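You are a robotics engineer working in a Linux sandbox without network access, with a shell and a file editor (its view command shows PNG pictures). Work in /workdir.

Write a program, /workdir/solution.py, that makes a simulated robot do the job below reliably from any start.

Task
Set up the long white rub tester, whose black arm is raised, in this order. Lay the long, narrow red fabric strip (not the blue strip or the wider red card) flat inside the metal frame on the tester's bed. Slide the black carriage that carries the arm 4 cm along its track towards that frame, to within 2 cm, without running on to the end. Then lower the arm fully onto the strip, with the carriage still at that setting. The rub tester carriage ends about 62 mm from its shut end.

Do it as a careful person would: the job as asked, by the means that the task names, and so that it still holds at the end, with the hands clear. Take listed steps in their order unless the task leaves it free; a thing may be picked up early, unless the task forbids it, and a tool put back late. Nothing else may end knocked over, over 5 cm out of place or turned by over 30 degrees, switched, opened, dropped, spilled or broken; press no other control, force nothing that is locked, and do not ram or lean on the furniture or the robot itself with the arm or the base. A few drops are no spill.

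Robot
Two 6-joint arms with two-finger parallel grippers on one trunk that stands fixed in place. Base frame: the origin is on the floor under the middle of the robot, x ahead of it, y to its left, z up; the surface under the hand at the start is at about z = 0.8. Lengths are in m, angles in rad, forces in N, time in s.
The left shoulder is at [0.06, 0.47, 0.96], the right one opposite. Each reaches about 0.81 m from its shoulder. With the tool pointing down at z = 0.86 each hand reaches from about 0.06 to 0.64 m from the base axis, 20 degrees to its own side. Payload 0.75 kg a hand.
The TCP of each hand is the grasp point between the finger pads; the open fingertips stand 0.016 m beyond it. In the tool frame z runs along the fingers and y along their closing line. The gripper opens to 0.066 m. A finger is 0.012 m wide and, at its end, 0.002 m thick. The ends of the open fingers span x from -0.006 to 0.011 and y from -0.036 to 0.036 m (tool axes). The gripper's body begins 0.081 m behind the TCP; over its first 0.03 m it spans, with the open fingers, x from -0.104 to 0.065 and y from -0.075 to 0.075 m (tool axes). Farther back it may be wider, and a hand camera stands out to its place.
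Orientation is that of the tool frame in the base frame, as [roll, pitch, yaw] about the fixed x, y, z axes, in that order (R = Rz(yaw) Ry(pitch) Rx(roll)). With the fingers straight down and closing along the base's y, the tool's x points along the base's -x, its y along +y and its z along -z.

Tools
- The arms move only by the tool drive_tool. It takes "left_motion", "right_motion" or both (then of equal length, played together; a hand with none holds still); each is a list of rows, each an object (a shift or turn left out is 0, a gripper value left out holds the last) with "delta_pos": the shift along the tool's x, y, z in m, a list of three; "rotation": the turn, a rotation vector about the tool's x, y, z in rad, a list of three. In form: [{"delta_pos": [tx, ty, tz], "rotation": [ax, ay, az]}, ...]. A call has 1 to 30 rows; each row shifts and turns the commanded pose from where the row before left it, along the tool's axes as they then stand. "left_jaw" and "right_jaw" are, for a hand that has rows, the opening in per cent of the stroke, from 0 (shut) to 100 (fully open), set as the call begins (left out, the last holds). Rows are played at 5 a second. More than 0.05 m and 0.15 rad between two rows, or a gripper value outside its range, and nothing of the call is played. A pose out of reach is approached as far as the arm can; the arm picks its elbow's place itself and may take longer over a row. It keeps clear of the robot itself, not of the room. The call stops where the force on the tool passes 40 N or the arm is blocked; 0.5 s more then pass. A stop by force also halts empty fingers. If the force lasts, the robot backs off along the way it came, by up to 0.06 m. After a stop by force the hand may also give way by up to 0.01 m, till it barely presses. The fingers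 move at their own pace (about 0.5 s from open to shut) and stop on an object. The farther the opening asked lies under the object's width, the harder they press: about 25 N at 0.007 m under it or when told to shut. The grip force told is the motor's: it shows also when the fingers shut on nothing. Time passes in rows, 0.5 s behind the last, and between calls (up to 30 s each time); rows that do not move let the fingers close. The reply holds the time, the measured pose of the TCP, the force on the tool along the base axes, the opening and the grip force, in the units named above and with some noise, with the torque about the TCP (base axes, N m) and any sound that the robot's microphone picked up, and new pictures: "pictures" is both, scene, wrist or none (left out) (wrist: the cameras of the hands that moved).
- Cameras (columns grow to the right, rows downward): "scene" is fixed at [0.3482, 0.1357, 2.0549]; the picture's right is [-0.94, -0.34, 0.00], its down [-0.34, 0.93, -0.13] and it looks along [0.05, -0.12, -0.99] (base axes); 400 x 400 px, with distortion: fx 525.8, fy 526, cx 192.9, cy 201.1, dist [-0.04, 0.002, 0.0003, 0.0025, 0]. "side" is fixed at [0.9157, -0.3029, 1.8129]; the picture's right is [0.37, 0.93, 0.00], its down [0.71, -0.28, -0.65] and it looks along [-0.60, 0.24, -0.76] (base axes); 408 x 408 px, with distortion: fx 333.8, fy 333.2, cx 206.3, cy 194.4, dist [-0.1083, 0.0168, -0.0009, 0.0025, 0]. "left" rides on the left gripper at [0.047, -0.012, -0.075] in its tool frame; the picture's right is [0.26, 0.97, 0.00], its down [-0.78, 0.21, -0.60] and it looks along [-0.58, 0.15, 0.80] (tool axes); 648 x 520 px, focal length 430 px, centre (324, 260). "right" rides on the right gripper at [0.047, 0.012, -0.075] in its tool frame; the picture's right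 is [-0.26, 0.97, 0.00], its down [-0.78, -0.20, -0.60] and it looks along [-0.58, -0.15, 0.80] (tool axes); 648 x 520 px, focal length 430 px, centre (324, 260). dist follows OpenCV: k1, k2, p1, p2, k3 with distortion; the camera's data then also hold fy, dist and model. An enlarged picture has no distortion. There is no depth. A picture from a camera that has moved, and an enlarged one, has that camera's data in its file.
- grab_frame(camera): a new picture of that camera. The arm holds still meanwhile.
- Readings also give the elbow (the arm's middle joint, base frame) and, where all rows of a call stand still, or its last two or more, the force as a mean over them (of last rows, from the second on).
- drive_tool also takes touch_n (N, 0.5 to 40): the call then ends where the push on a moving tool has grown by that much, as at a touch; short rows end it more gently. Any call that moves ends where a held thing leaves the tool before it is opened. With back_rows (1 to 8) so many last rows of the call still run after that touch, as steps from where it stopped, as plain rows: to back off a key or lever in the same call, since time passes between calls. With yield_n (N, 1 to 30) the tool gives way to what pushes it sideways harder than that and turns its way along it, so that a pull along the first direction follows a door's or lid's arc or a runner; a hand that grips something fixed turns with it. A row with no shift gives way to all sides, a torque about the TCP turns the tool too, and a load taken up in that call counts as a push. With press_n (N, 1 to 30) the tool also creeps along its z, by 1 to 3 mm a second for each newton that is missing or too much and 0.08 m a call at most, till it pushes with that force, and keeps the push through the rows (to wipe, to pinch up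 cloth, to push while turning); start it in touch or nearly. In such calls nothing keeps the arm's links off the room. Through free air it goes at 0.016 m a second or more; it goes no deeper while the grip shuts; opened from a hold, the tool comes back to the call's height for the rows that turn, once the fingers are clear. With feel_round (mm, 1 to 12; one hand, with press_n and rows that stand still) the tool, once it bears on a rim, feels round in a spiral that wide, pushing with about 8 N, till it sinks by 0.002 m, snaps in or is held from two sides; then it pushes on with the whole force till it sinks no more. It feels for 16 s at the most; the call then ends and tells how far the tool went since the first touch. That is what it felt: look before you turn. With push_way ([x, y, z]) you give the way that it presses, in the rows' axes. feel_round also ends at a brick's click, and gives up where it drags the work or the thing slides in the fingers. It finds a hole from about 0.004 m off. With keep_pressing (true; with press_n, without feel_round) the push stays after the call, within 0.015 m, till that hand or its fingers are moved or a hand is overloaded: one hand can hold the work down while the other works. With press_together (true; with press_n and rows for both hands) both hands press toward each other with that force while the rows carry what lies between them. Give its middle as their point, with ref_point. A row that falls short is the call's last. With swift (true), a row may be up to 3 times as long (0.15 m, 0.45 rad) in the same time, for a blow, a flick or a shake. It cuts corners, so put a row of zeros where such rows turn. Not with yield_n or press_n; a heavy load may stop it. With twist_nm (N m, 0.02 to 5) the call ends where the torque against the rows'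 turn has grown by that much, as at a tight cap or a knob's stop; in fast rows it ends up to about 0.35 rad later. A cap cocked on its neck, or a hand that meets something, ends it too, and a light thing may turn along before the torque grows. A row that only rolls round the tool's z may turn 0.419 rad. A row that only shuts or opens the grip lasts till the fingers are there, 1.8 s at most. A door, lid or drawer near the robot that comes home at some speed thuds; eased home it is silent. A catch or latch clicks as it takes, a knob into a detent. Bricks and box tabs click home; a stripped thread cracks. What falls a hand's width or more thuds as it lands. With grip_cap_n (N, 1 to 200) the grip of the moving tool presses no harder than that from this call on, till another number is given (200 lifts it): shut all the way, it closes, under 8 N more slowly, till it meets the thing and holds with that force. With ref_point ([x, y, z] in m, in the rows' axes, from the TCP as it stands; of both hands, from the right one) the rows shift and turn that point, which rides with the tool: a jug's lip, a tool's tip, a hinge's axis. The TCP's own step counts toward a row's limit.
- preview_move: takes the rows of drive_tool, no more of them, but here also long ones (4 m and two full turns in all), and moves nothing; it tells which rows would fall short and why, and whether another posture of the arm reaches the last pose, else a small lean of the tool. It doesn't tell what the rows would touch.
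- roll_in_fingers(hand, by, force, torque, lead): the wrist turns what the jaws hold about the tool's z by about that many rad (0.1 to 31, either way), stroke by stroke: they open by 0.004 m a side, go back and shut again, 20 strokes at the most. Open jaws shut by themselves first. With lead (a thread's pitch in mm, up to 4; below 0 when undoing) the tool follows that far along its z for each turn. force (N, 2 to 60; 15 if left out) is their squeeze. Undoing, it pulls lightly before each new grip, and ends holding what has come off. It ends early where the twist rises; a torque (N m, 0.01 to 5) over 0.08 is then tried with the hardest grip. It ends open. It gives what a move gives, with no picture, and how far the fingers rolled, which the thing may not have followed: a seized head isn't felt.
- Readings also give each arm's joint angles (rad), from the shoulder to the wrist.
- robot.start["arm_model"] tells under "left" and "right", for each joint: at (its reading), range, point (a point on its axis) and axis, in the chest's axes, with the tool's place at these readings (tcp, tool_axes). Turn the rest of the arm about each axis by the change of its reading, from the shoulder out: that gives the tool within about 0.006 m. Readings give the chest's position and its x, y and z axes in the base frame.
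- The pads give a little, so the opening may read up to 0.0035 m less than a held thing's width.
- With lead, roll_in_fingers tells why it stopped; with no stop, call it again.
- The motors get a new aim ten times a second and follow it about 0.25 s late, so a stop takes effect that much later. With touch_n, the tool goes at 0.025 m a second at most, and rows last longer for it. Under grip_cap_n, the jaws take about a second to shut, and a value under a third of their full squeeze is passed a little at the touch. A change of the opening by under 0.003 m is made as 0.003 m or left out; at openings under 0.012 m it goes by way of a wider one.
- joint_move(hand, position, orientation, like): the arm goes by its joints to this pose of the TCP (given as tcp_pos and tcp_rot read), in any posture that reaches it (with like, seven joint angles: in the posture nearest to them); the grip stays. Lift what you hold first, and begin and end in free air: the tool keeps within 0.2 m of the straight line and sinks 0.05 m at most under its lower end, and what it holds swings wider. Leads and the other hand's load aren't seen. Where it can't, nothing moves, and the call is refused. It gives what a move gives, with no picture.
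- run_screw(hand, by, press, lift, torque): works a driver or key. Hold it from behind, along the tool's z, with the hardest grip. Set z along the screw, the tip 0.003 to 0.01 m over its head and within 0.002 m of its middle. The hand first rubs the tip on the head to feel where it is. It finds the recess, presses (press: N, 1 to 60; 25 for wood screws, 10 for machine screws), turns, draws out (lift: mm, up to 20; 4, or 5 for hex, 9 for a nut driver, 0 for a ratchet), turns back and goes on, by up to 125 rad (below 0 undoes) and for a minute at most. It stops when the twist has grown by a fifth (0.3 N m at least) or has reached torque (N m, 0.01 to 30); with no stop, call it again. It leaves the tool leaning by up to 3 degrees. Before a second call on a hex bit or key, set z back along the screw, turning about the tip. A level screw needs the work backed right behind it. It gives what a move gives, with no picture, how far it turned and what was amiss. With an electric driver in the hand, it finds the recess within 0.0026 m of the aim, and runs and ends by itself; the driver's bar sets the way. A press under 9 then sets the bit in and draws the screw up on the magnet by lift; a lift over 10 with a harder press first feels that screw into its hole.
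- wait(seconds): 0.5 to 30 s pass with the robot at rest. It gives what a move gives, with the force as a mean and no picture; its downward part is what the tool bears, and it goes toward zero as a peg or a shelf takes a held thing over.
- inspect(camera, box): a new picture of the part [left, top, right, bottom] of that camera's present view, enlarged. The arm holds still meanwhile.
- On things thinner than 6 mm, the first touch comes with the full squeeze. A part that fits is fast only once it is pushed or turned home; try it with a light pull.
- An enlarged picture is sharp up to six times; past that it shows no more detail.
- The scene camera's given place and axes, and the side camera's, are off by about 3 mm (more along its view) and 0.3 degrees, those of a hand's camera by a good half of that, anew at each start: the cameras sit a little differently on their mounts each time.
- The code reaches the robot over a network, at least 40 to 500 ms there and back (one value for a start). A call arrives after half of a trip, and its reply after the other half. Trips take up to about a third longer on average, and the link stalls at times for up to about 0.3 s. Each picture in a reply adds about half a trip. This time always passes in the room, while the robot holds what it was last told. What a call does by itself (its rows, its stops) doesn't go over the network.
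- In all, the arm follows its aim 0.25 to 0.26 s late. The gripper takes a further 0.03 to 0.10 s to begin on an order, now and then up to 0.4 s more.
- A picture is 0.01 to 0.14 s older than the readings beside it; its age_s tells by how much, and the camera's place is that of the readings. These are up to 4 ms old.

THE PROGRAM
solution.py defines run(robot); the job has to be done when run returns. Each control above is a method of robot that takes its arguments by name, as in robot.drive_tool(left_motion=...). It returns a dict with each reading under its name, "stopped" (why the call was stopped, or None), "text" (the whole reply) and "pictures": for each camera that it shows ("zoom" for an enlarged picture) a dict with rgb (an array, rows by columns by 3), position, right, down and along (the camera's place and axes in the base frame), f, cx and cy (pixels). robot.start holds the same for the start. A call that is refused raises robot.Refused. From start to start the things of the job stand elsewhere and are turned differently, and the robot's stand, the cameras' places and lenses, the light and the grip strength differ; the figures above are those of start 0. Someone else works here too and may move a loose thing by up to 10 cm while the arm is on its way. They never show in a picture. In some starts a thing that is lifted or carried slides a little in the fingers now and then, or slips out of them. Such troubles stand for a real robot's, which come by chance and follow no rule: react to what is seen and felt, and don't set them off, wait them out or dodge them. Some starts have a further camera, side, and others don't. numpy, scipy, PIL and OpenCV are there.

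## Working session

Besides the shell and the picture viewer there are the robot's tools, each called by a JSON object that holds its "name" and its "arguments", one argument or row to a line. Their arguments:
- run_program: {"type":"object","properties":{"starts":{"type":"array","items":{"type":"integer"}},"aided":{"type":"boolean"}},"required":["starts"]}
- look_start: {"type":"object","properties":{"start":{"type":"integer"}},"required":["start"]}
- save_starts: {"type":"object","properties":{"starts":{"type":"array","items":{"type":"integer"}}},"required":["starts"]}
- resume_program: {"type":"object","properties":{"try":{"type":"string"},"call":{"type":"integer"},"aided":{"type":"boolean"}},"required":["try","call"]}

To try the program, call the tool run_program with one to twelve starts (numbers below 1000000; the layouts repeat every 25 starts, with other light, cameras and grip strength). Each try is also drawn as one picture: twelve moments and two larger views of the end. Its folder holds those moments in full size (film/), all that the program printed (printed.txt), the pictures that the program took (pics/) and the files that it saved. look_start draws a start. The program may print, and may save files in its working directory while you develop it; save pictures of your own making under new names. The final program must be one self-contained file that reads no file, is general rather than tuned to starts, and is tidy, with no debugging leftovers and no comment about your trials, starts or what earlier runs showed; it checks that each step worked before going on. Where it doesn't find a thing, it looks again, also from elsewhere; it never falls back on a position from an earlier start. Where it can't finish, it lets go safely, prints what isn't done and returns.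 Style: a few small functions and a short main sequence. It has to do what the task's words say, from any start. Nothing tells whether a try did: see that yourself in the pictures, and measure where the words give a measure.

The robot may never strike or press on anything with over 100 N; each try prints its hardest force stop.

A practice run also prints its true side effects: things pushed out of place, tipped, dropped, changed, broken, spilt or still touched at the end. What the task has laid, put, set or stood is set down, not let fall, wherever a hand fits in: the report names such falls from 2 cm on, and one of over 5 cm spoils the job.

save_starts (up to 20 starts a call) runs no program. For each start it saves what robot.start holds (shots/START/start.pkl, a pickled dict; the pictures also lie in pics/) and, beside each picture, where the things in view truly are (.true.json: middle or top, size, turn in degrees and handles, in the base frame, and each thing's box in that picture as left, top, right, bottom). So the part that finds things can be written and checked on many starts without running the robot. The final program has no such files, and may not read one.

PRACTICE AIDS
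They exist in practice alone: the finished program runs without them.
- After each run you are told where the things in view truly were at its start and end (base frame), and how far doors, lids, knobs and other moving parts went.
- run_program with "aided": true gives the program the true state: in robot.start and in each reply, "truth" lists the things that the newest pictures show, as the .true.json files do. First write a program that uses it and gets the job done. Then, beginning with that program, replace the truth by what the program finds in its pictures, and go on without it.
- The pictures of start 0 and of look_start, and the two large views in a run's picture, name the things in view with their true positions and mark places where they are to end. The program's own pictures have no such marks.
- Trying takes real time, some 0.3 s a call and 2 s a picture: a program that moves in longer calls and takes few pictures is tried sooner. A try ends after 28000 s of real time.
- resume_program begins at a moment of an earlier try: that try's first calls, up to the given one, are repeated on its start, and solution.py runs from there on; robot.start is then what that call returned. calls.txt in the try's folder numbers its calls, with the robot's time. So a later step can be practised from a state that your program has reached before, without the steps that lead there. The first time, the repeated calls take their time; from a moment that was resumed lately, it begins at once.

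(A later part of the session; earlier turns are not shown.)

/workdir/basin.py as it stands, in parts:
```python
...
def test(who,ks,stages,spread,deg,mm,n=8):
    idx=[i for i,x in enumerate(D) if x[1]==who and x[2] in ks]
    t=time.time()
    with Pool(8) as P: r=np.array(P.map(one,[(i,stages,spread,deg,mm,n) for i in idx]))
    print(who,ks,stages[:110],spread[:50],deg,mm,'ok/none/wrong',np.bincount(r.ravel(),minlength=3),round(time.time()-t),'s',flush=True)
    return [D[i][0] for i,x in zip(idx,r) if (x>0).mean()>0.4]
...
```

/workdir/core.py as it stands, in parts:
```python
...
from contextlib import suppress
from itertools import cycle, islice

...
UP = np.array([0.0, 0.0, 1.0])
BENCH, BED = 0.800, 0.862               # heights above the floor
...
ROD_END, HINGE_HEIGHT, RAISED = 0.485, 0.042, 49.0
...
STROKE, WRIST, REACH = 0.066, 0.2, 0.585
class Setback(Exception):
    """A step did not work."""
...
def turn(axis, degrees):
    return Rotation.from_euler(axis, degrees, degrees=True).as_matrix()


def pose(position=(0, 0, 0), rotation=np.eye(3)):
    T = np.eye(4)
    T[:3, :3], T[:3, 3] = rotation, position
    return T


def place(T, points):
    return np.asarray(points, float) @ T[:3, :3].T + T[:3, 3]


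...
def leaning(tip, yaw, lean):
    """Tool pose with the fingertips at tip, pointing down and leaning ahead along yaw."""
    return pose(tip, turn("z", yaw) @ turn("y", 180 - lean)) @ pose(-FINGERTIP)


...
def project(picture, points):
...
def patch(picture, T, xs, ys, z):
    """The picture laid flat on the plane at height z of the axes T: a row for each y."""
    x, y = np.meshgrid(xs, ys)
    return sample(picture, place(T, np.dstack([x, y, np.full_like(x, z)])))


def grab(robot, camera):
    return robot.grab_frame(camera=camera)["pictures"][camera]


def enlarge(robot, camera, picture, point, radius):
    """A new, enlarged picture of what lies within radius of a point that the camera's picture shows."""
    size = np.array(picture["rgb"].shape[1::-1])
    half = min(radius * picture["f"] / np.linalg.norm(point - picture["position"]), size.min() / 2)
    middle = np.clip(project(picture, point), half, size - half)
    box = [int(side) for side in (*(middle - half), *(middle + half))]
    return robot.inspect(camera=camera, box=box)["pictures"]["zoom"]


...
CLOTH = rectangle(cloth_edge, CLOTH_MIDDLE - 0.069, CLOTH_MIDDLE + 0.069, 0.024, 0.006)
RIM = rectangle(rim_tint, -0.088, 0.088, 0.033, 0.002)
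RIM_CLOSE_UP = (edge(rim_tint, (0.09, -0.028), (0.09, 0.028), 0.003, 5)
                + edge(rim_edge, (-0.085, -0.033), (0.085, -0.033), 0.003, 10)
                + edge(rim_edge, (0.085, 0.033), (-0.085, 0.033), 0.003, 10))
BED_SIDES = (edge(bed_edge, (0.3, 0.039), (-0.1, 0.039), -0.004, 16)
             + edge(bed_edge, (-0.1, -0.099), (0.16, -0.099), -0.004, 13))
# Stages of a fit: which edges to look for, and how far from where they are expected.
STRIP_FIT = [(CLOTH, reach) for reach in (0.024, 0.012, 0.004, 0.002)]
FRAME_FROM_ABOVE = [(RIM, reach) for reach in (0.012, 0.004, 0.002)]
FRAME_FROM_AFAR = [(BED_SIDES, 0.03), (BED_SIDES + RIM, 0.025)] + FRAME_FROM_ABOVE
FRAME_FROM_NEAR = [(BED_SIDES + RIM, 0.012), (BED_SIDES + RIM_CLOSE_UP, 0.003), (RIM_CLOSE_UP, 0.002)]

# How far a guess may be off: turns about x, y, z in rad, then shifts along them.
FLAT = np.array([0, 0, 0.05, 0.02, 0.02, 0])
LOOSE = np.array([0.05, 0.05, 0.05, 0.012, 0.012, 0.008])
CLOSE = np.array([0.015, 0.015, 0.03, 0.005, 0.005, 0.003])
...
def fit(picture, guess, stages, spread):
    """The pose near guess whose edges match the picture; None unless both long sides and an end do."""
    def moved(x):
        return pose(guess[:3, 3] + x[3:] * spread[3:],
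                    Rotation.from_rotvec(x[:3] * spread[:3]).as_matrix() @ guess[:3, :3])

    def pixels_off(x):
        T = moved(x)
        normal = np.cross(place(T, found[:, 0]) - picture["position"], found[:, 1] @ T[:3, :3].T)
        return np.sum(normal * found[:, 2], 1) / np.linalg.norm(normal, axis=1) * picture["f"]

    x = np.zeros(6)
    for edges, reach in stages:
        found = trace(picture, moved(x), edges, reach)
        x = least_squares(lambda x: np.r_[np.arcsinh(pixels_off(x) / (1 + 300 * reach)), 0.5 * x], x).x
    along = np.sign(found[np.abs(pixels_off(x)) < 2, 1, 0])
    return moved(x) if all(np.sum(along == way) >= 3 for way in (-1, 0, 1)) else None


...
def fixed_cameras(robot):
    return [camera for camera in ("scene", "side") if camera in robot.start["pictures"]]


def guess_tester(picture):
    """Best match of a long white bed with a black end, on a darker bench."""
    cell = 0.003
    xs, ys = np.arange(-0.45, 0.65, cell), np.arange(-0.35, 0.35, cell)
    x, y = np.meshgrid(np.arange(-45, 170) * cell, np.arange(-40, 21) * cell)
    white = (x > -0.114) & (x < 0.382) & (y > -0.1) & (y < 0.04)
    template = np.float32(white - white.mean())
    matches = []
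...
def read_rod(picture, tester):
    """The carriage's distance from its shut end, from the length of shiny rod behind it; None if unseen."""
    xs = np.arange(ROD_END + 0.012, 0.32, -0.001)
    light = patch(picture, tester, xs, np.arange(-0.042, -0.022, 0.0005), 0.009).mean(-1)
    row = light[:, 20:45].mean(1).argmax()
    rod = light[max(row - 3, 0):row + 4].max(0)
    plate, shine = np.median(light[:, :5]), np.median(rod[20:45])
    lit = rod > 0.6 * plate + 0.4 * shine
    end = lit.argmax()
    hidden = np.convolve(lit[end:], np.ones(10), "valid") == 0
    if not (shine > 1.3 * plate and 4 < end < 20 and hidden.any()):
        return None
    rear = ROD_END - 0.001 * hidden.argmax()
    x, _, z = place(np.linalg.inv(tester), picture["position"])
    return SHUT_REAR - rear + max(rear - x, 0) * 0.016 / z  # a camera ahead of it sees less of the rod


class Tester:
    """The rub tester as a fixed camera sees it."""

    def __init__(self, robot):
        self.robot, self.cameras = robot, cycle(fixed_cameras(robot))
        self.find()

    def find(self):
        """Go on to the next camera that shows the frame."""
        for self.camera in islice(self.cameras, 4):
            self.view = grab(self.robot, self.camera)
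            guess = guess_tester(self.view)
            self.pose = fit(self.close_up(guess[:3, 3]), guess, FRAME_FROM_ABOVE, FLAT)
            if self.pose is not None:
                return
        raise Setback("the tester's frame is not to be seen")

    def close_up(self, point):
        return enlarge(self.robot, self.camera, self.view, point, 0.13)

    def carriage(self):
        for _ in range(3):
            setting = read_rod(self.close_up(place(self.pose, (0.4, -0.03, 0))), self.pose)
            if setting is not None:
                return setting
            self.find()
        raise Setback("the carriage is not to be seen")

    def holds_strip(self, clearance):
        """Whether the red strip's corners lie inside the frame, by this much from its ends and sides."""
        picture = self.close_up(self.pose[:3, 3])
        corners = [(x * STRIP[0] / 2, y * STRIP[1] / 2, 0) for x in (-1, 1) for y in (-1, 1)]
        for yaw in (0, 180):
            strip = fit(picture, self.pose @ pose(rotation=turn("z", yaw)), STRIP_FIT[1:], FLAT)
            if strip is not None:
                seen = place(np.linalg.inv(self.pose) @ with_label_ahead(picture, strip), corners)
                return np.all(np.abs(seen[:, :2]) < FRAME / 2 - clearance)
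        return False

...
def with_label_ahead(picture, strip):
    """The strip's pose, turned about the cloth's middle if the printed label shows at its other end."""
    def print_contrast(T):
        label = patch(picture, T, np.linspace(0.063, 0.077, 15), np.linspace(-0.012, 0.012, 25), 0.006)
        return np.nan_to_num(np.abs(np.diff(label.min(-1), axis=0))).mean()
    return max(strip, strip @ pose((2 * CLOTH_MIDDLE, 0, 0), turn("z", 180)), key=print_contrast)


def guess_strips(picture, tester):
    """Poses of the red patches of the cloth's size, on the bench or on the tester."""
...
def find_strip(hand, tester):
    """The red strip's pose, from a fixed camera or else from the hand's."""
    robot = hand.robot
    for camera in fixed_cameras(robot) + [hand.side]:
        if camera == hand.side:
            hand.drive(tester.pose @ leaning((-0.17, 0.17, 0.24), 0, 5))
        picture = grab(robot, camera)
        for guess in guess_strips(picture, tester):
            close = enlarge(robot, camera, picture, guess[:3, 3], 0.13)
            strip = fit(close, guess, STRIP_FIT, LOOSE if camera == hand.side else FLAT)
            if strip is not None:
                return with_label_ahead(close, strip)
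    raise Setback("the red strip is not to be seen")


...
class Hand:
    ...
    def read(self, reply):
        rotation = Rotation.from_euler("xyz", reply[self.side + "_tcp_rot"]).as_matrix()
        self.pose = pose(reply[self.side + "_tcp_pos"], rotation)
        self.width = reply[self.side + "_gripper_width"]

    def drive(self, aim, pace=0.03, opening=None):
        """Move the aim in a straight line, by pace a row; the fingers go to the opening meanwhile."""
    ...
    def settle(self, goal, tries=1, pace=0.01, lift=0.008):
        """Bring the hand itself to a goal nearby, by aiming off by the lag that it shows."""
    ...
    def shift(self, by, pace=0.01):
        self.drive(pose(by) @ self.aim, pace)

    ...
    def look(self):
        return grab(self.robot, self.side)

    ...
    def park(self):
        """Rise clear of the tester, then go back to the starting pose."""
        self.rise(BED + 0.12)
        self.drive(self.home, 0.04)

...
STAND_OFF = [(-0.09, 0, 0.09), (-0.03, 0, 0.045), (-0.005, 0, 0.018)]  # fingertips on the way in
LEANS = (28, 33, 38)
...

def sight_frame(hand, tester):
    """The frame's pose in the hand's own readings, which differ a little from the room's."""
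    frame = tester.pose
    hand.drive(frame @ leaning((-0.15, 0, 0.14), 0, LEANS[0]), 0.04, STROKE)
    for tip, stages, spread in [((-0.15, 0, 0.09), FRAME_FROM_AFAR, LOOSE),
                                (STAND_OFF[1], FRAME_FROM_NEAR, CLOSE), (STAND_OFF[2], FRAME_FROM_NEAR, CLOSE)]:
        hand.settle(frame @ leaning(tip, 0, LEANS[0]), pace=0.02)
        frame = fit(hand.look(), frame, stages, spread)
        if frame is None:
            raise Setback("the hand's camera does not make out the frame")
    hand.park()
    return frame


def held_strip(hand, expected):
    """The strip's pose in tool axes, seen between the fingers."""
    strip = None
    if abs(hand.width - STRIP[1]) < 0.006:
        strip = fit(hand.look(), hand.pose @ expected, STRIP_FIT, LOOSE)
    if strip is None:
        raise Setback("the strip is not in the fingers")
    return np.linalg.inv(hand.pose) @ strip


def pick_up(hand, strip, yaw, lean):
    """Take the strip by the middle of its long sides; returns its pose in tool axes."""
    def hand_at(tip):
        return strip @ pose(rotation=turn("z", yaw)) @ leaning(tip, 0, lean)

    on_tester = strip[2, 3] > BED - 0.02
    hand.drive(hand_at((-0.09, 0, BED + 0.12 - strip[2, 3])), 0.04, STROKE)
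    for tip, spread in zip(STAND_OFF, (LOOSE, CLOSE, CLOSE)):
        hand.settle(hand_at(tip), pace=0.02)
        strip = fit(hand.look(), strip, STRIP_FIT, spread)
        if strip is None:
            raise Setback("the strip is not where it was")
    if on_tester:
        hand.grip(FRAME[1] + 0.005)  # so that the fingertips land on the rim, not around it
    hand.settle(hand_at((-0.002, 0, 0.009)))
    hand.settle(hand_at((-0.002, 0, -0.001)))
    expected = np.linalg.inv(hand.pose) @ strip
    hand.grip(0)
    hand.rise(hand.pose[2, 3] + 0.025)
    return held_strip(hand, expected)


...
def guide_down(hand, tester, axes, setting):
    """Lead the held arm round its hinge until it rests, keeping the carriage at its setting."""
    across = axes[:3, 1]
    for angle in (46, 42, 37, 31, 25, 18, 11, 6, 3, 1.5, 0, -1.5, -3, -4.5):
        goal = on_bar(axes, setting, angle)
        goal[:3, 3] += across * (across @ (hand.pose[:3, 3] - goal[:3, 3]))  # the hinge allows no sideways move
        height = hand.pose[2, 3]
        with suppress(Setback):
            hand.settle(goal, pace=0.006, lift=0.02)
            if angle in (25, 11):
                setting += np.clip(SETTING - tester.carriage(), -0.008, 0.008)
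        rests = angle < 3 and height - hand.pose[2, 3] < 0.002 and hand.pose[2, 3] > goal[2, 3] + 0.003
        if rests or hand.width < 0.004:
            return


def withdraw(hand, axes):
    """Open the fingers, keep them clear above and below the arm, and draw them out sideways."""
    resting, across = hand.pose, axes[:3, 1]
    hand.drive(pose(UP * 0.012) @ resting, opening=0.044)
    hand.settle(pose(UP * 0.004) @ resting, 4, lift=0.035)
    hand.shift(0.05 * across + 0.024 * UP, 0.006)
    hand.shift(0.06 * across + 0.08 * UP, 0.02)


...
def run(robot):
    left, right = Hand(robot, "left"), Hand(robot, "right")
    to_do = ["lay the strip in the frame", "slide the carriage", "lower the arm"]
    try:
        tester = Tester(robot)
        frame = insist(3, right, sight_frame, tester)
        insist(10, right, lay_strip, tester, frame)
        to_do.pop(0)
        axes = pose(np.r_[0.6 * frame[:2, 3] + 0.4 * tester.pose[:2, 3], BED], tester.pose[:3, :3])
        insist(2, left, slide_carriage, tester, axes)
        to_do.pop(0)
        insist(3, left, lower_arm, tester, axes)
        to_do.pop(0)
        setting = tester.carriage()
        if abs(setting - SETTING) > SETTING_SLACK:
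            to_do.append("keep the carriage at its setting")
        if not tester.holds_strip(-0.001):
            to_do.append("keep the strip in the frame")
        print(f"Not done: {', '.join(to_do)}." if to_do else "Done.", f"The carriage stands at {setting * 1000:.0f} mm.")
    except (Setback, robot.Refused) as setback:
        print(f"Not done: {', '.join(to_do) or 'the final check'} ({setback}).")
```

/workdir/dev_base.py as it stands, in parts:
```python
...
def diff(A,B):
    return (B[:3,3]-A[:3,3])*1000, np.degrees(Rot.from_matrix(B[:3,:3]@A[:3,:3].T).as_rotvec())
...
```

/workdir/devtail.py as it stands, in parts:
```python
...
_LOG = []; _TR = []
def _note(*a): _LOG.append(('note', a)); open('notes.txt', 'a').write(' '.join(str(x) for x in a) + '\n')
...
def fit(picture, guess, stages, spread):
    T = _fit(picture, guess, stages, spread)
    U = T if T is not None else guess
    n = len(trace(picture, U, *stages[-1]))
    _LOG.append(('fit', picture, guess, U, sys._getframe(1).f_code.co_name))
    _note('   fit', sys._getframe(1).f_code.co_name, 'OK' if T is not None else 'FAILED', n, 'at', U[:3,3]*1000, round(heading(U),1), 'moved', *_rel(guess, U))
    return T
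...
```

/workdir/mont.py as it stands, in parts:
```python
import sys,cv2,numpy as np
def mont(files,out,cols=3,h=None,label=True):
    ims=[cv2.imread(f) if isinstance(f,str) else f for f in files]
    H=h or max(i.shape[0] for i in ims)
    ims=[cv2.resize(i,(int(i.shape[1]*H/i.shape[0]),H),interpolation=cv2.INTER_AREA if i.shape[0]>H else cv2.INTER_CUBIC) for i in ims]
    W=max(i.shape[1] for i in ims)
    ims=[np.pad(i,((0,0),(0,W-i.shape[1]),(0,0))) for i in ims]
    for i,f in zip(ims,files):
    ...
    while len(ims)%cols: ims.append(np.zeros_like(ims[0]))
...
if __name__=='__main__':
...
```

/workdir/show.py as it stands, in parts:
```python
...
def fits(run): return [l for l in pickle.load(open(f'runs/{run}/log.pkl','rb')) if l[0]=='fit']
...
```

```bash
cd /workdir && cat > drift.py <<'E'
import pickle,numpy as np,core as C
np.set_printoptions(precision=1,suppress=True,linewidth=200)
D=[x for x in pickle.load(open('v/fits.pkl','rb')) if not np.allclose(x[4],x[5]) and not x[0].startswith('runs/015')]
E={}
for a,b in zip(D,D[1:]):
    if a[2]==0: g0=a[4]
    if a[:2]==b[:2] and b[2]==a[2]+1:
        R=a[5][:3,:3]@g0[:3,:3].T; step=np.array(b[3]['position'])-a[3]['position']
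        pred=(step-R@step)*1000; act=(b[5][:3,3]-a[5][:3,3])*1000
        E.setdefault((a[1],b[2]),[]).append(np.r_[act,act-pred])
        if a[1]=='sight_frame': print(a[0],b[2],act,pred)
for k,v in E.items(): v=np.array(v); print(k,len(v),'mean',v.mean(0),'sd',v.std(0))
E
python3 drift.py
```

```text
runs/016_start2 1 [-3.3 -1.  -5. ] [-3.  -1.1 -3.1]
runs/016_start2 2 [-0.2 -0.5 -1.6] [-0.3 -1.1 -1. ]
runs/016_start3 1 [-2.6  3.7  0.6] [-1.   1.3  2.9]
runs/016_start3 2 [-0.7  0.9 -0.8] [-0.6  0.3  0.3]
runs/016_start4 1 [-3.4  0.5 -1.8] [-3.5  0.2  0.7]
runs/016_start4 2 [-0.5  0.8 -1. ] [-0.9 -0.1 -0.2]
runs/016_start5 1 [ 3.6 -1.5 -4.8] [ 3.5 -0.4 -2. ]
runs/016_start5 2 [ 1.1 -0.5 -1.7] [ 0.9 -0.7 -0.5]
runs/016_start6 1 [-3.2  3.1  2.1] [-4.3  2.   4.3]
runs/016_start6 2 [-0.9  1.3 -0.3] [-1.2  0.6  0.7]
runs/016_start7 1 [ 4.1 -0.3 -1.9] [3.5 0.3 1. ]
runs/016_start7 2 [ 1.1  0.5 -1.1] [ 0.5 -0.2 -0.1]
runs/017_start10 1 [3.3 0.8 4.6] [4.3 2.  3.5]
runs/017_start10 2 [0.2 0.4 0.5] [0.6 0.2 0.4]
runs/017_start3 1 [-3.1  0.1  1.9] [-2.6  0.4  0.5]
runs/017_start3 2 [-0.7  0.2  0. ] [-0.8  0.2  0.3]
runs/017_start8 1 [ 0.  -6.  -3.1] [ 0.5 -1.8 -4.4]
runs/017_start8 2 [-0.3 -1.1 -1.1] [-0.6 -1.  -1.1]
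runs/017_start9 1 [-2.4 -3.9  2.1] [-1.   0.   0.1]
runs/017_start9 2 [-0.7  0.2  0.3] [-0.4  0.2  0.3]
runs/020_start11 1 [ 3.4 -1.4  0.4] [3.  1.8 4.2]
runs/020_start11 2 [ 1.1 -1.3 -0.6] [ 0.4 -0.5 -0.3]
runs/020_start13 1 [-4.7 -4.2 -3.3] [-3.8 -1.3 -4. ]
runs/020_start13 2 [-0.9 -1.  -0.8] [-1.3 -1.  -0.8]
runs/020_start14 1 [ 0.3 -2.7  0.6] [ 0.7 -0.2 -0.5]
runs/020_start14 2 [-0.2  0.3 -0.1] [0.1 0.1 0.1]
runs/020_start15 1 [-6.9 -1.8 -4.1] [-5.4 -1.7 -6.3]
runs/020_start15 2 [-1.7 -0.9 -0.9] [-1.7 -1.1 -1.1]
runs/020_start16 3 [-6.6 -3.  -6.3] [-6.3 -2.7 -7.9]
runs/020_start16 4 [-0.9 -1.7 -1.6] [-1.6 -1.5 -1.6]
runs/020_start17 1 [ 1.2 -1.1  3.1] [-1.   1.7  3.5]
runs/020_start17 2 [0.3 0.9 0.9] [-0.1  0.5  0.6]
runs/020_start18 1 [3.4 1.7 5.5] [-0.3  3.2  5.4]
runs/020_start18 2 [ 0.9 -0.4  1.9] [0.5 0.5 1.2]
('sight_frame', 1) 16 mean [-0.6 -0.9 -0.2  0.  -1.3 -0.6] sd [3.4 2.5 3.2 1.4 1.8 2. ]
('sight_frame', 2) 16 mean [-0.1 -0.  -0.4  0.2  0.2 -0.3] sd [0.8 0.8 0.9 0.3 0.5 0.5]
('pick_up', 1) 33 mean [-1.7 -0.6  0.4 -1.1 -0.7  0. ] sd [3.1 2.3 1.6 2.9 1.7 0.7]
('pick_up', 2) 32 mean [-0.5 -0.4  0.  -0.3 -0.3  0.1] sd [0.7 0.8 0.6 0.8 0.5 0.3]
('sight_frame', 3) 1 mean [-6.6 -3.  -6.3 -0.3 -0.3  1.6] sd [0. 0. 0. 0. 0. 0.]
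('sight_frame', 4) 1 mean [-0.9 -1.7 -1.6  0.7 -0.2  0. ] sd [0. 0. 0. 0. 0. 0.]
```

```bash
cd /workdir && python3 - <<'E'
import json,glob
f=glob.glob('shots/3/pics/*scene*.true.json')[0]
d=json.load(open(f)); 
for t in (d['things'] if isinstance(d,dict) else d): print({k:v for k,v in t.items() if k!='box'})
E
cat > basin2.py <<'E'
from basin import *
import basin, itertools
f0=C.fit
def multi(p,g,stages,spread):
    for o in itertools.product((0,-0.02,0.02),repeat=2):
        T=f0(p,C.pose(np.dot(o,[p['down'],p['right']]))@g,stages,spread)
        if T is not None: return T
C.fit=multi
print(test('pick_up',[0],'[(CLOTH,r) for r in (.036,.012,.004,.002)]','LOOSE',8,8))
print(test('pick_up',[0],'[(CLOTH,r) for r in (.03,.012,.004,.002)]','LOOSE',8,8))
print(test('sight_frame',[0],'FRAME_FROM_AFAR','LOOSE',8,8))
print(test('sight_frame',[0],'FRAME_FROM_AFAR[:3]+FRAME_FROM_AFAR[2:]','LOOSE',8,8))
E
OMP_NUM_THREADS=1 python3 basin2.py
```

```text
{'name': 'rub specimen', 'centre': [0.378, -0.199, 0.803], 'size': [0.16, 0.05, 0.006], 'yaw': -165.0, 'tilt': 0, 'foot_top_z': [0.8, 0.806]}
{'name': 'rub tester bed', 'top': [0.55, -0.135, 0.862], 'size': [0.166, 0.056], 'yaw': -90.0}
{'name': 'rub tester carriage', 'centre': [0.558, 0.271, 0.878], 'moves': 'slides', 'axis': [0.0, -1.0, 0.0], 'now': 0.0216, 'shut_open': [0.0, 0.102]}
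{'name': 'rub tester arm', 'centre': [0.55, 0.132, 1.066], 'handles': [[0.55, 0.066, 1.18]], 'moves': 'turns', 'axis': [-1.0, 0.0, 0.0], 'pivot': [0.55, 0.271, 0.904], 'now': 49.2, 'shut_open': [-1.0, 50.0]}
pick_up [0] [(CLOTH,r) for r in (.036,.012,.004,.002)] LOOSE 8 8 ok/none/wrong [319   1   0] 19 s
[]
pick_up [0] [(CLOTH,r) for r in (.03,.012,.004,.002)] LOOSE 8 8 ok/none/wrong [315   5   0] 25 s
[]
sight_frame [0] FRAME_FROM_AFAR LOOSE 8 8 ok/none/wrong [139   0   5] 11 s
[]
sight_frame [0] FRAME_FROM_AFAR[:3]+FRAME_FROM_AFAR[2:] LOOSE 8 8 ok/none/wrong [141   0   3] 10 s
[]
```

```bash
cd /workdir && python3 - <<'E'
import re
s=open('core.py').read()
def rep(a,b,n=1):
    global s
    assert s.count(a)==n,(a,s.count(a))
    s=s.replace(a,b)
rep("from itertools import cycle, islice","from itertools import product")
rep('''STRIP_FIT = [(CLOTH, reach) for reach in (0.024, 0.012, 0.004, 0.002)]
FRAME_FROM_ABOVE = [(RIM, reach) for reach in (0.012, 0.004, 0.002)]
FRAME_FROM_AFAR = [(BED_SIDES, 0.03), (BED_SIDES + RIM, 0.025)] + FRAME_FROM_ABOVE
FRAME_FROM_NEAR = [(BED_SIDES + RIM, 0.012), (BED_SIDES + RIM_CLOSE_UP, 0.003), (RIM_CLOSE_UP, 0.002)]
''','''STRIP_FIT = [(CLOTH, reach) for reach in (0.036, 0.012, 0.004, 0.002)]
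FRAME_ROUGHLY = [(BED_SIDES, 0.03), (BED_SIDES + RIM, 0.025), (BED_SIDES + RIM, 0.012)]
FRAME_FROM_AFAR = FRAME_ROUGHLY + [(RIM, reach) for reach in (0.008, 0.004, 0.002)]
FRAME_FROM_NEAR = FRAME_ROUGHLY + [(BED_SIDES + RIM_CLOSE_UP, 0.003), (RIM_CLOSE_UP, 0.002)]
''')
rep('''    return moved(x) if all(np.sum(along == way) >= 3 for way in (-1, 0, 1)) else None
''','''    return moved(x) if np.abs(x).max() < 5 and all(np.sum(along == way) >= 3 for way in (-1, 0, 1)) else None


def search(picture, guess, stages):
    """Fit from the guess, then from places around it: a hand's camera points some degrees from where it is read."""
    for offset in product((0, -0.02, 0.02), repeat=2):
        found = fit(picture, pose(np.dot(offset, [picture["down"], picture["right"]])) @ guess, stages, LOOSE)
        if found is not None:
            return found
    return None
''')
rep('''    return [camera for camera in ("scene", "side") if camera in robot.start["pictures"]]
''','''    return [camera for camera in ("scene", "side") if camera in robot.start["pictures"]]


def overviews(hand):
    """Cameras with their pictures of the bench: the fixed ones, then the hand's, which is taken there."""
    for camera in fixed_cameras(hand.robot):
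        yield camera, grab(hand.robot, camera)
    hand.drive(leaning((0.40, -0.30, BENCH + 0.30), 80, 5), 0.04)
    yield hand.side, hand.look()
''')
a=s.index('    row = light[:, 20:45]'); b=s.index('    x, _, z = place(np.linalg.inv(tester), picture')
s=s[:a]+'''    row = light[:, 20:45].mean(1).argmax()
    rod = light[max(row - 3, 0):row + 4].max(0)
    plate, shine = np.median(light[:, 2:8]), np.median(rod[20:45])
    unlit = rod < 0.6 * plate + 0.4 * shine
    end = 30 - unlit[29::-1].argmax()
    hidden = np.convolve(unlit[end:], np.ones(10), "valid") == 10
    if not (shine > 1.3 * plate and 2 < end < 22 and hidden.any()):
        return None
    rear = ROD_END - 0.001 * hidden.argmax()
'''+s[b:]
a=s.index('class Tester:'); b=s.index('    def holds_strip')
s=s[:a]+'''class Tester:
    """The rub tester as the fixed cameras see it, each a little elsewhere."""

    def __init__(self, hand):
        self.robot = hand.robot
        for _, picture in overviews(hand):
            guess = guess_tester(picture)
            fits = [(camera, fit(self.close_up(camera, guess), guess, FRAME_FROM_AFAR, FLAT))
                    for camera in fixed_cameras(self.robot)]
            self.views = [view for view in fits if view[1] is not None]
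            if self.views:
                self.camera, self.pose = self.views[0]
                return
        raise Setback("the tester's frame is not to be seen")

    def close_up(self, camera, part):
        return enlarge(self.robot, camera, self.robot.start["pictures"][camera], part[:3, 3])

    def carriage(self):
        for camera, tester in self.views * 2:
            setting = read_rod(self.close_up(camera, tester @ pose((0.4, -0.03, 0))), tester)
            if setting is not None:
                return setting
        raise Setback("the carriage is not to be seen")

'''+s[b:]
rep("self.close_up(self.pose[:3, 3])","self.close_up(self.camera, self.pose)",2)
rep('''def enlarge(robot, camera, picture, point, radius):
    """A new, enlarged picture of what lies within radius of a point that the camera's picture shows."""''','''def enlarge(robot, camera, picture, point, radius=0.13):
    """A new, enlarged picture of what lies within radius of a point that the camera's picture shows."""''')
rep('''        label = patch(picture, T, np.linspace(0.063, 0.077, 15), np.linspace(-0.012, 0.012, 25), 0.006)
        return np.nan_to_num(np.abs(np.diff(label.min(-1), axis=0))).mean()
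''','''        end = patch(picture, T, np.linspace(0.063, 0.077, 15), np.linspace(-0.02, 0.02, 41), 0.006)
        contrast = np.nan_to_num(np.abs(np.diff(end.min(-1), axis=0)))
        return contrast[12:28].mean() - np.r_[contrast[:10], contrast[30:]].mean()
''')
a=s.index('    robot = hand.robot\n    for camera in fixed_cameras(robot) + [hand.side]'); b=s.index('            strip = fit(close, guess, STRIP_FIT, LOOSE if')
s=s[:a]+'''    for camera, picture in overviews(hand):
        for guess in guess_strips(picture, tester):
            close = enlarge(hand.robot, camera, picture, guess[:3, 3])
'''+s[b:]
a=s.index('def sight_frame'); b=s.index('def held_strip')
s=s[:a]+'''def close_in(hand, thing, yaw, lean, tips, first_stages, later_stages):
    """Bring the fingertips to a thing by stops, seeing it anew from each; returns its pose in the hand's readings.

    The wrist is turned a few degrees from where it is read, so the thing seems turned and drifts as the hand moves.
    """
    seen, way_round = thing, pose(rotation=turn("z", yaw))
    for tip, next_tip in zip(tips, tips[1:] + [(0, 0, 0.003)]):
        hand.settle(seen @ way_round @ leaning(tip, 0, lean), pace=0.02)
        picture = hand.look()
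        seen = search(picture, seen, first_stages) if seen is thing else fit(picture, seen, later_stages, CLOSE)
        if seen is None:
            raise Setback("the hand's camera does not find it where it was")
        step = (seen @ way_round)[:3, :3] @ np.subtract(next_tip, tip)
        seen = pose(step - seen[:3, :3] @ thing[:3, :3].T @ step) @ seen
    return seen


def sight_frame(hand, tester):
    """The frame's pose in the hand's own readings, which differ a little from the room's."""
    hand.drive(tester.pose @ leaning((-0.15, 0, 0.14), 0, LEANS[0]), 0.04, STROKE)
    tips = [(-0.15, 0, 0.09)] + STAND_OFF[1:]
    frame = close_in(hand, tester.pose, 0, LEANS[0], tips, FRAME_FROM_AFAR, FRAME_FROM_NEAR)
    hand.park()
    return frame


'''+s[b:]
a=s.index('    for tip, spread in zip(STAND_OFF'); b=s.index('    if on_tester:')
s=s[:a]+'''    strip = close_in(hand, strip, yaw, lean, STAND_OFF, STRIP_FIT, STRIP_FIT[1:])
'''+s[b:]
rep("strip = fit(hand.look(), hand.pose @ expected, STRIP_FIT, LOOSE)","strip = fit(hand.look(), hand.pose @ expected, STRIP_FIT, LOOSE)")
rep('''    hand.drive(pose(UP * 0.012) @ resting, opening=0.044)
    hand.settle(pose(UP * 0.004) @ resting, 4, lift=0.035)
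    hand.shift(0.05 * across + 0.024 * UP, 0.006)
''','''    with suppress(Setback):
        hand.drive(pose(UP * 0.012) @ resting, opening=0.044)
        hand.settle(pose(UP * 0.004) @ resting, 4, lift=0.035)
    with suppress(Setback):
        hand.shift(0.05 * across + 0.024 * UP, 0.006)
''')
rep("tester = Tester(robot)","tester = Tester(right)")
open('core.py','w').write(s)
t=open('devtail.py').read()
t=t.replace("_LOG.append(('fit', picture, guess, U, sys._getframe(1).f_code.co_name))","who = sys._getframe(1).f_code.co_name\n    if who in ('search', 'close_in'): who = 'pick_up' if stages[-1][0] is CLOTH else 'sight_frame'\n    _LOG.append(('fit', picture, guess, U, who))")
t=t.replace("_note('   fit', sys._getframe(1).f_code.co_name,","_note('   fit', who,")
open('devtail.py','w').write(t)
E
cat > off1.py <<'E'
# offline: tester fit, rod gauge and label direction on logged enlarged pictures
import pickle,glob,numpy as np,core as C,core_v3 as O
np.set_printoptions(precision=1,suppress=True,linewidth=200)
for d in sorted(glob.glob('runs/01[67]*')+glob.glob('runs/020*')):
    L=pickle.load(open(d+'/log.pkl','rb'))
    F=[l for l in L if l[0]=='fit']; _,p,g,T,who=F[0]
    rng=np.random.default_rng(0); e=[]
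    for k in range(4):
        U=C.fit(p,C.pose(np.r_[rng.normal(size=2)*.008,0])@g if k else g,C.FRAME_FROM_AFAR,C.FLAT)
        e.append(None if U is None else round(float(np.abs(U[:3,3]-T[:3,3]).max()*1000),1))
    rods=[]
    for l in L:
        if l[0]=='inspect' and l[1]['camera']=='scene':
            z=l[2]['pictures']['zoom']
            c=C.project(z,C.place(T,(0.4,-0.03,0)))
            if np.abs(c-np.array(z['rgb'].shape[1::-1])/2).max()<120:
                a,b=C.read_rod(z,T),O.read_rod(z,T); rods.append((a and round(a*1000),b and round(b*1000)))
    lab=[np.allclose(C.with_label_ahead(f[1],f[3]),O.with_label_ahead(f[1],f[3])) for f in F if f[4] in('find_strip','holds_strip') and not np.allclose(f[2],f[3])]
    print(d[5:],e,[r for r in rods if r[0]!=r[1] or r[0] is None],len(rods),sum(lab),len(lab))
E
python3 off1.py
```

```text
016_start2 [0.1, 0.1, 0.0, 0.1] [] 6 4 4
016_start3 [1.9, 1.9, 1.9, 1.9] [] 1 11 12
016_start4 [0.2, 0.2, 0.2, 0.2] [] 7 4 4
016_start5 [0.1, 0.1, 0.1, 0.1] [(22, 21)] 6 4 4
016_start6 [0.2, 0.3, 0.3, 0.2] [(22, 21), (61, 60)] 7 9 9
016_start7 [0.1, 0.1, 0.1, 0.1] [] 6 3 3
017_start10 [0.0, 0.0, 0.0, 0.0] [] 0 11 12
017_start3 [0.0, 0.0, 0.0, 0.0] [] 0 10 12
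017_start8 [0.0, 0.0, 0.0, 0.0] [] 0 5 5
017_start9 [0.1, 0.0, 0.1, 0.0] [] 0 8 8
020_start11 [0.0, 0.0, 0.0, 0.0] [] 7 3 3
020_start12 [0.0, 0.0, 0.0, 0.0] [] 0 0 0
020_start13 [0.0, 0.0, 0.0, 0.0] [] 0 10 10
020_start14 [0.0, 0.0, 0.0, 0.0] [] 7 4 4
020_start15 [0.0, 0.0, 0.0, 0.0] [] 7 3 3
020_start16 [0.0, 0.0, 0.0, 0.0] [(22, 21), (55, 54)] 7 5 5
020_start17 [0.0, 0.0, 0.0, 0.0] [(22, None)] 1 3 3
020_start18 [0.0, 0.0, 0.0, 0.0] [] 7 3 3
```

```bash
cd /workdir && cat > off2.py <<'E'
import pickle,glob,numpy as np,core as C,core_v3 as O,cv2
from mont import mont
def pc(picture,T):
    end = C.patch(picture, T, np.linspace(0.063, 0.077, 15), np.linspace(-0.02, 0.02, 41), 0.006)
    contrast = np.nan_to_num(np.abs(np.diff(end.min(-1), axis=0)))
    return round(contrast[12:28].mean() - np.r_[contrast[:10], contrast[30:]].mean(),1)
ims=[];S=[]
for d in sorted(glob.glob('runs/01[67]*')+glob.glob('runs/020*')):
    L=pickle.load(open(d+'/log.pkl','rb'))
    for f in [l for l in L if l[0]=='fit']:
        if f[4] in('find_strip','holds_strip') and not np.allclose(f[2],f[3]):
            T=f[3];U=T@C.pose((2 * C.CLOTH_MIDDLE, 0, 0), C.turn("z", 180))
            s=sorted([pc(f[1],T),pc(f[1],U)]);S.append(s)
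            if s[1]-s[0]<8 or not np.allclose(C.with_label_ahead(f[1],f[3]),O.with_label_ahead(f[1],f[3])):
                print(d,f[4],pc(f[1],T),pc(f[1],U))
                ims.append(np.uint8(np.nan_to_num(C.patch(f[1],T,np.arange(-.12,.1,.0004),np.arange(-.04,.04,.0004),.006)))[...,::-1].copy())
print(np.percentile(S,[0,5,50,95,100],axis=0))
mont(ims,'v/a.png',2,200)
E
python3 off2.py
```

```text
runs/016_start3 holds_strip -0.4 0.1
runs/016_start3 holds_strip 0.0 0.2
runs/016_start3 holds_strip -0.1 -0.4
runs/016_start3 holds_strip -0.2 0.1
runs/016_start4 holds_strip 7.1 0.1
runs/016_start6 holds_strip 0.0 0.0
runs/016_start6 holds_strip -0.1 -0.1
runs/017_start10 holds_strip -0.1 0.1
runs/017_start10 holds_strip -0.0 -0.2
runs/017_start3 holds_strip -0.2 -0.1
runs/017_start3 holds_strip -0.3 -0.2
runs/017_start3 holds_strip -0.1 -0.1
runs/017_start3 holds_strip -0.1 -0.3
runs/017_start9 holds_strip -0.2 0.1
runs/020_start18 holds_strip 6.7 -0.1
[[-4.5        -0.2       ]
 [-0.40000001 -0.085     ]
 [ 0.         38.14999962]
 [ 2.39499999 56.59999847]
 [16.60000038 56.90000153]]
```

View /workdir/v/a.png

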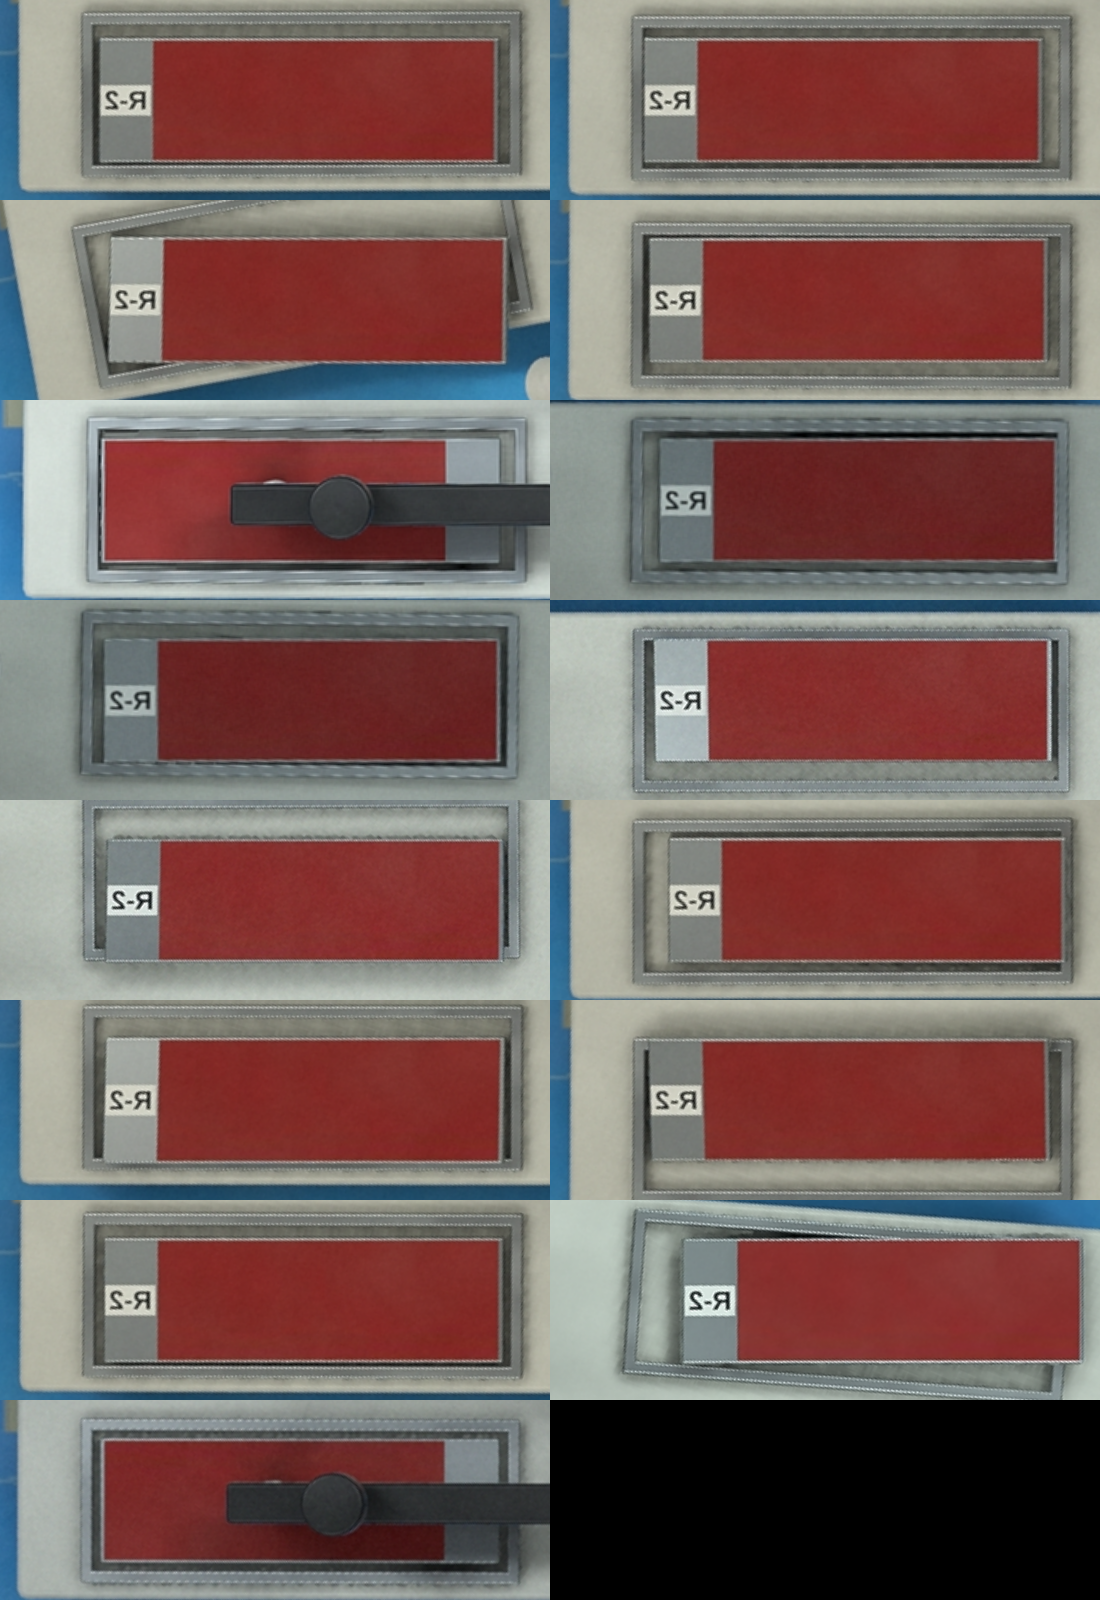

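```bash
cd /workdir && python3 - <<'E'
s=open('core.py').read()
a="        return contrast[12:28].mean() - np.r_[contrast[:10], contrast[30:]].mean()\n"
assert a in s
s=s.replace(a,"        return max(contrast[12:28].mean() - np.r_[contrast[:10], contrast[30:]].mean(), 3)\n")
open('core.py','w').write(s)
E
cat core.py devtail.py > solution.py && python3 -m pyflakes core.py; python3 -c "import core"
```

```text
python3.13: No module named pyflakes
```

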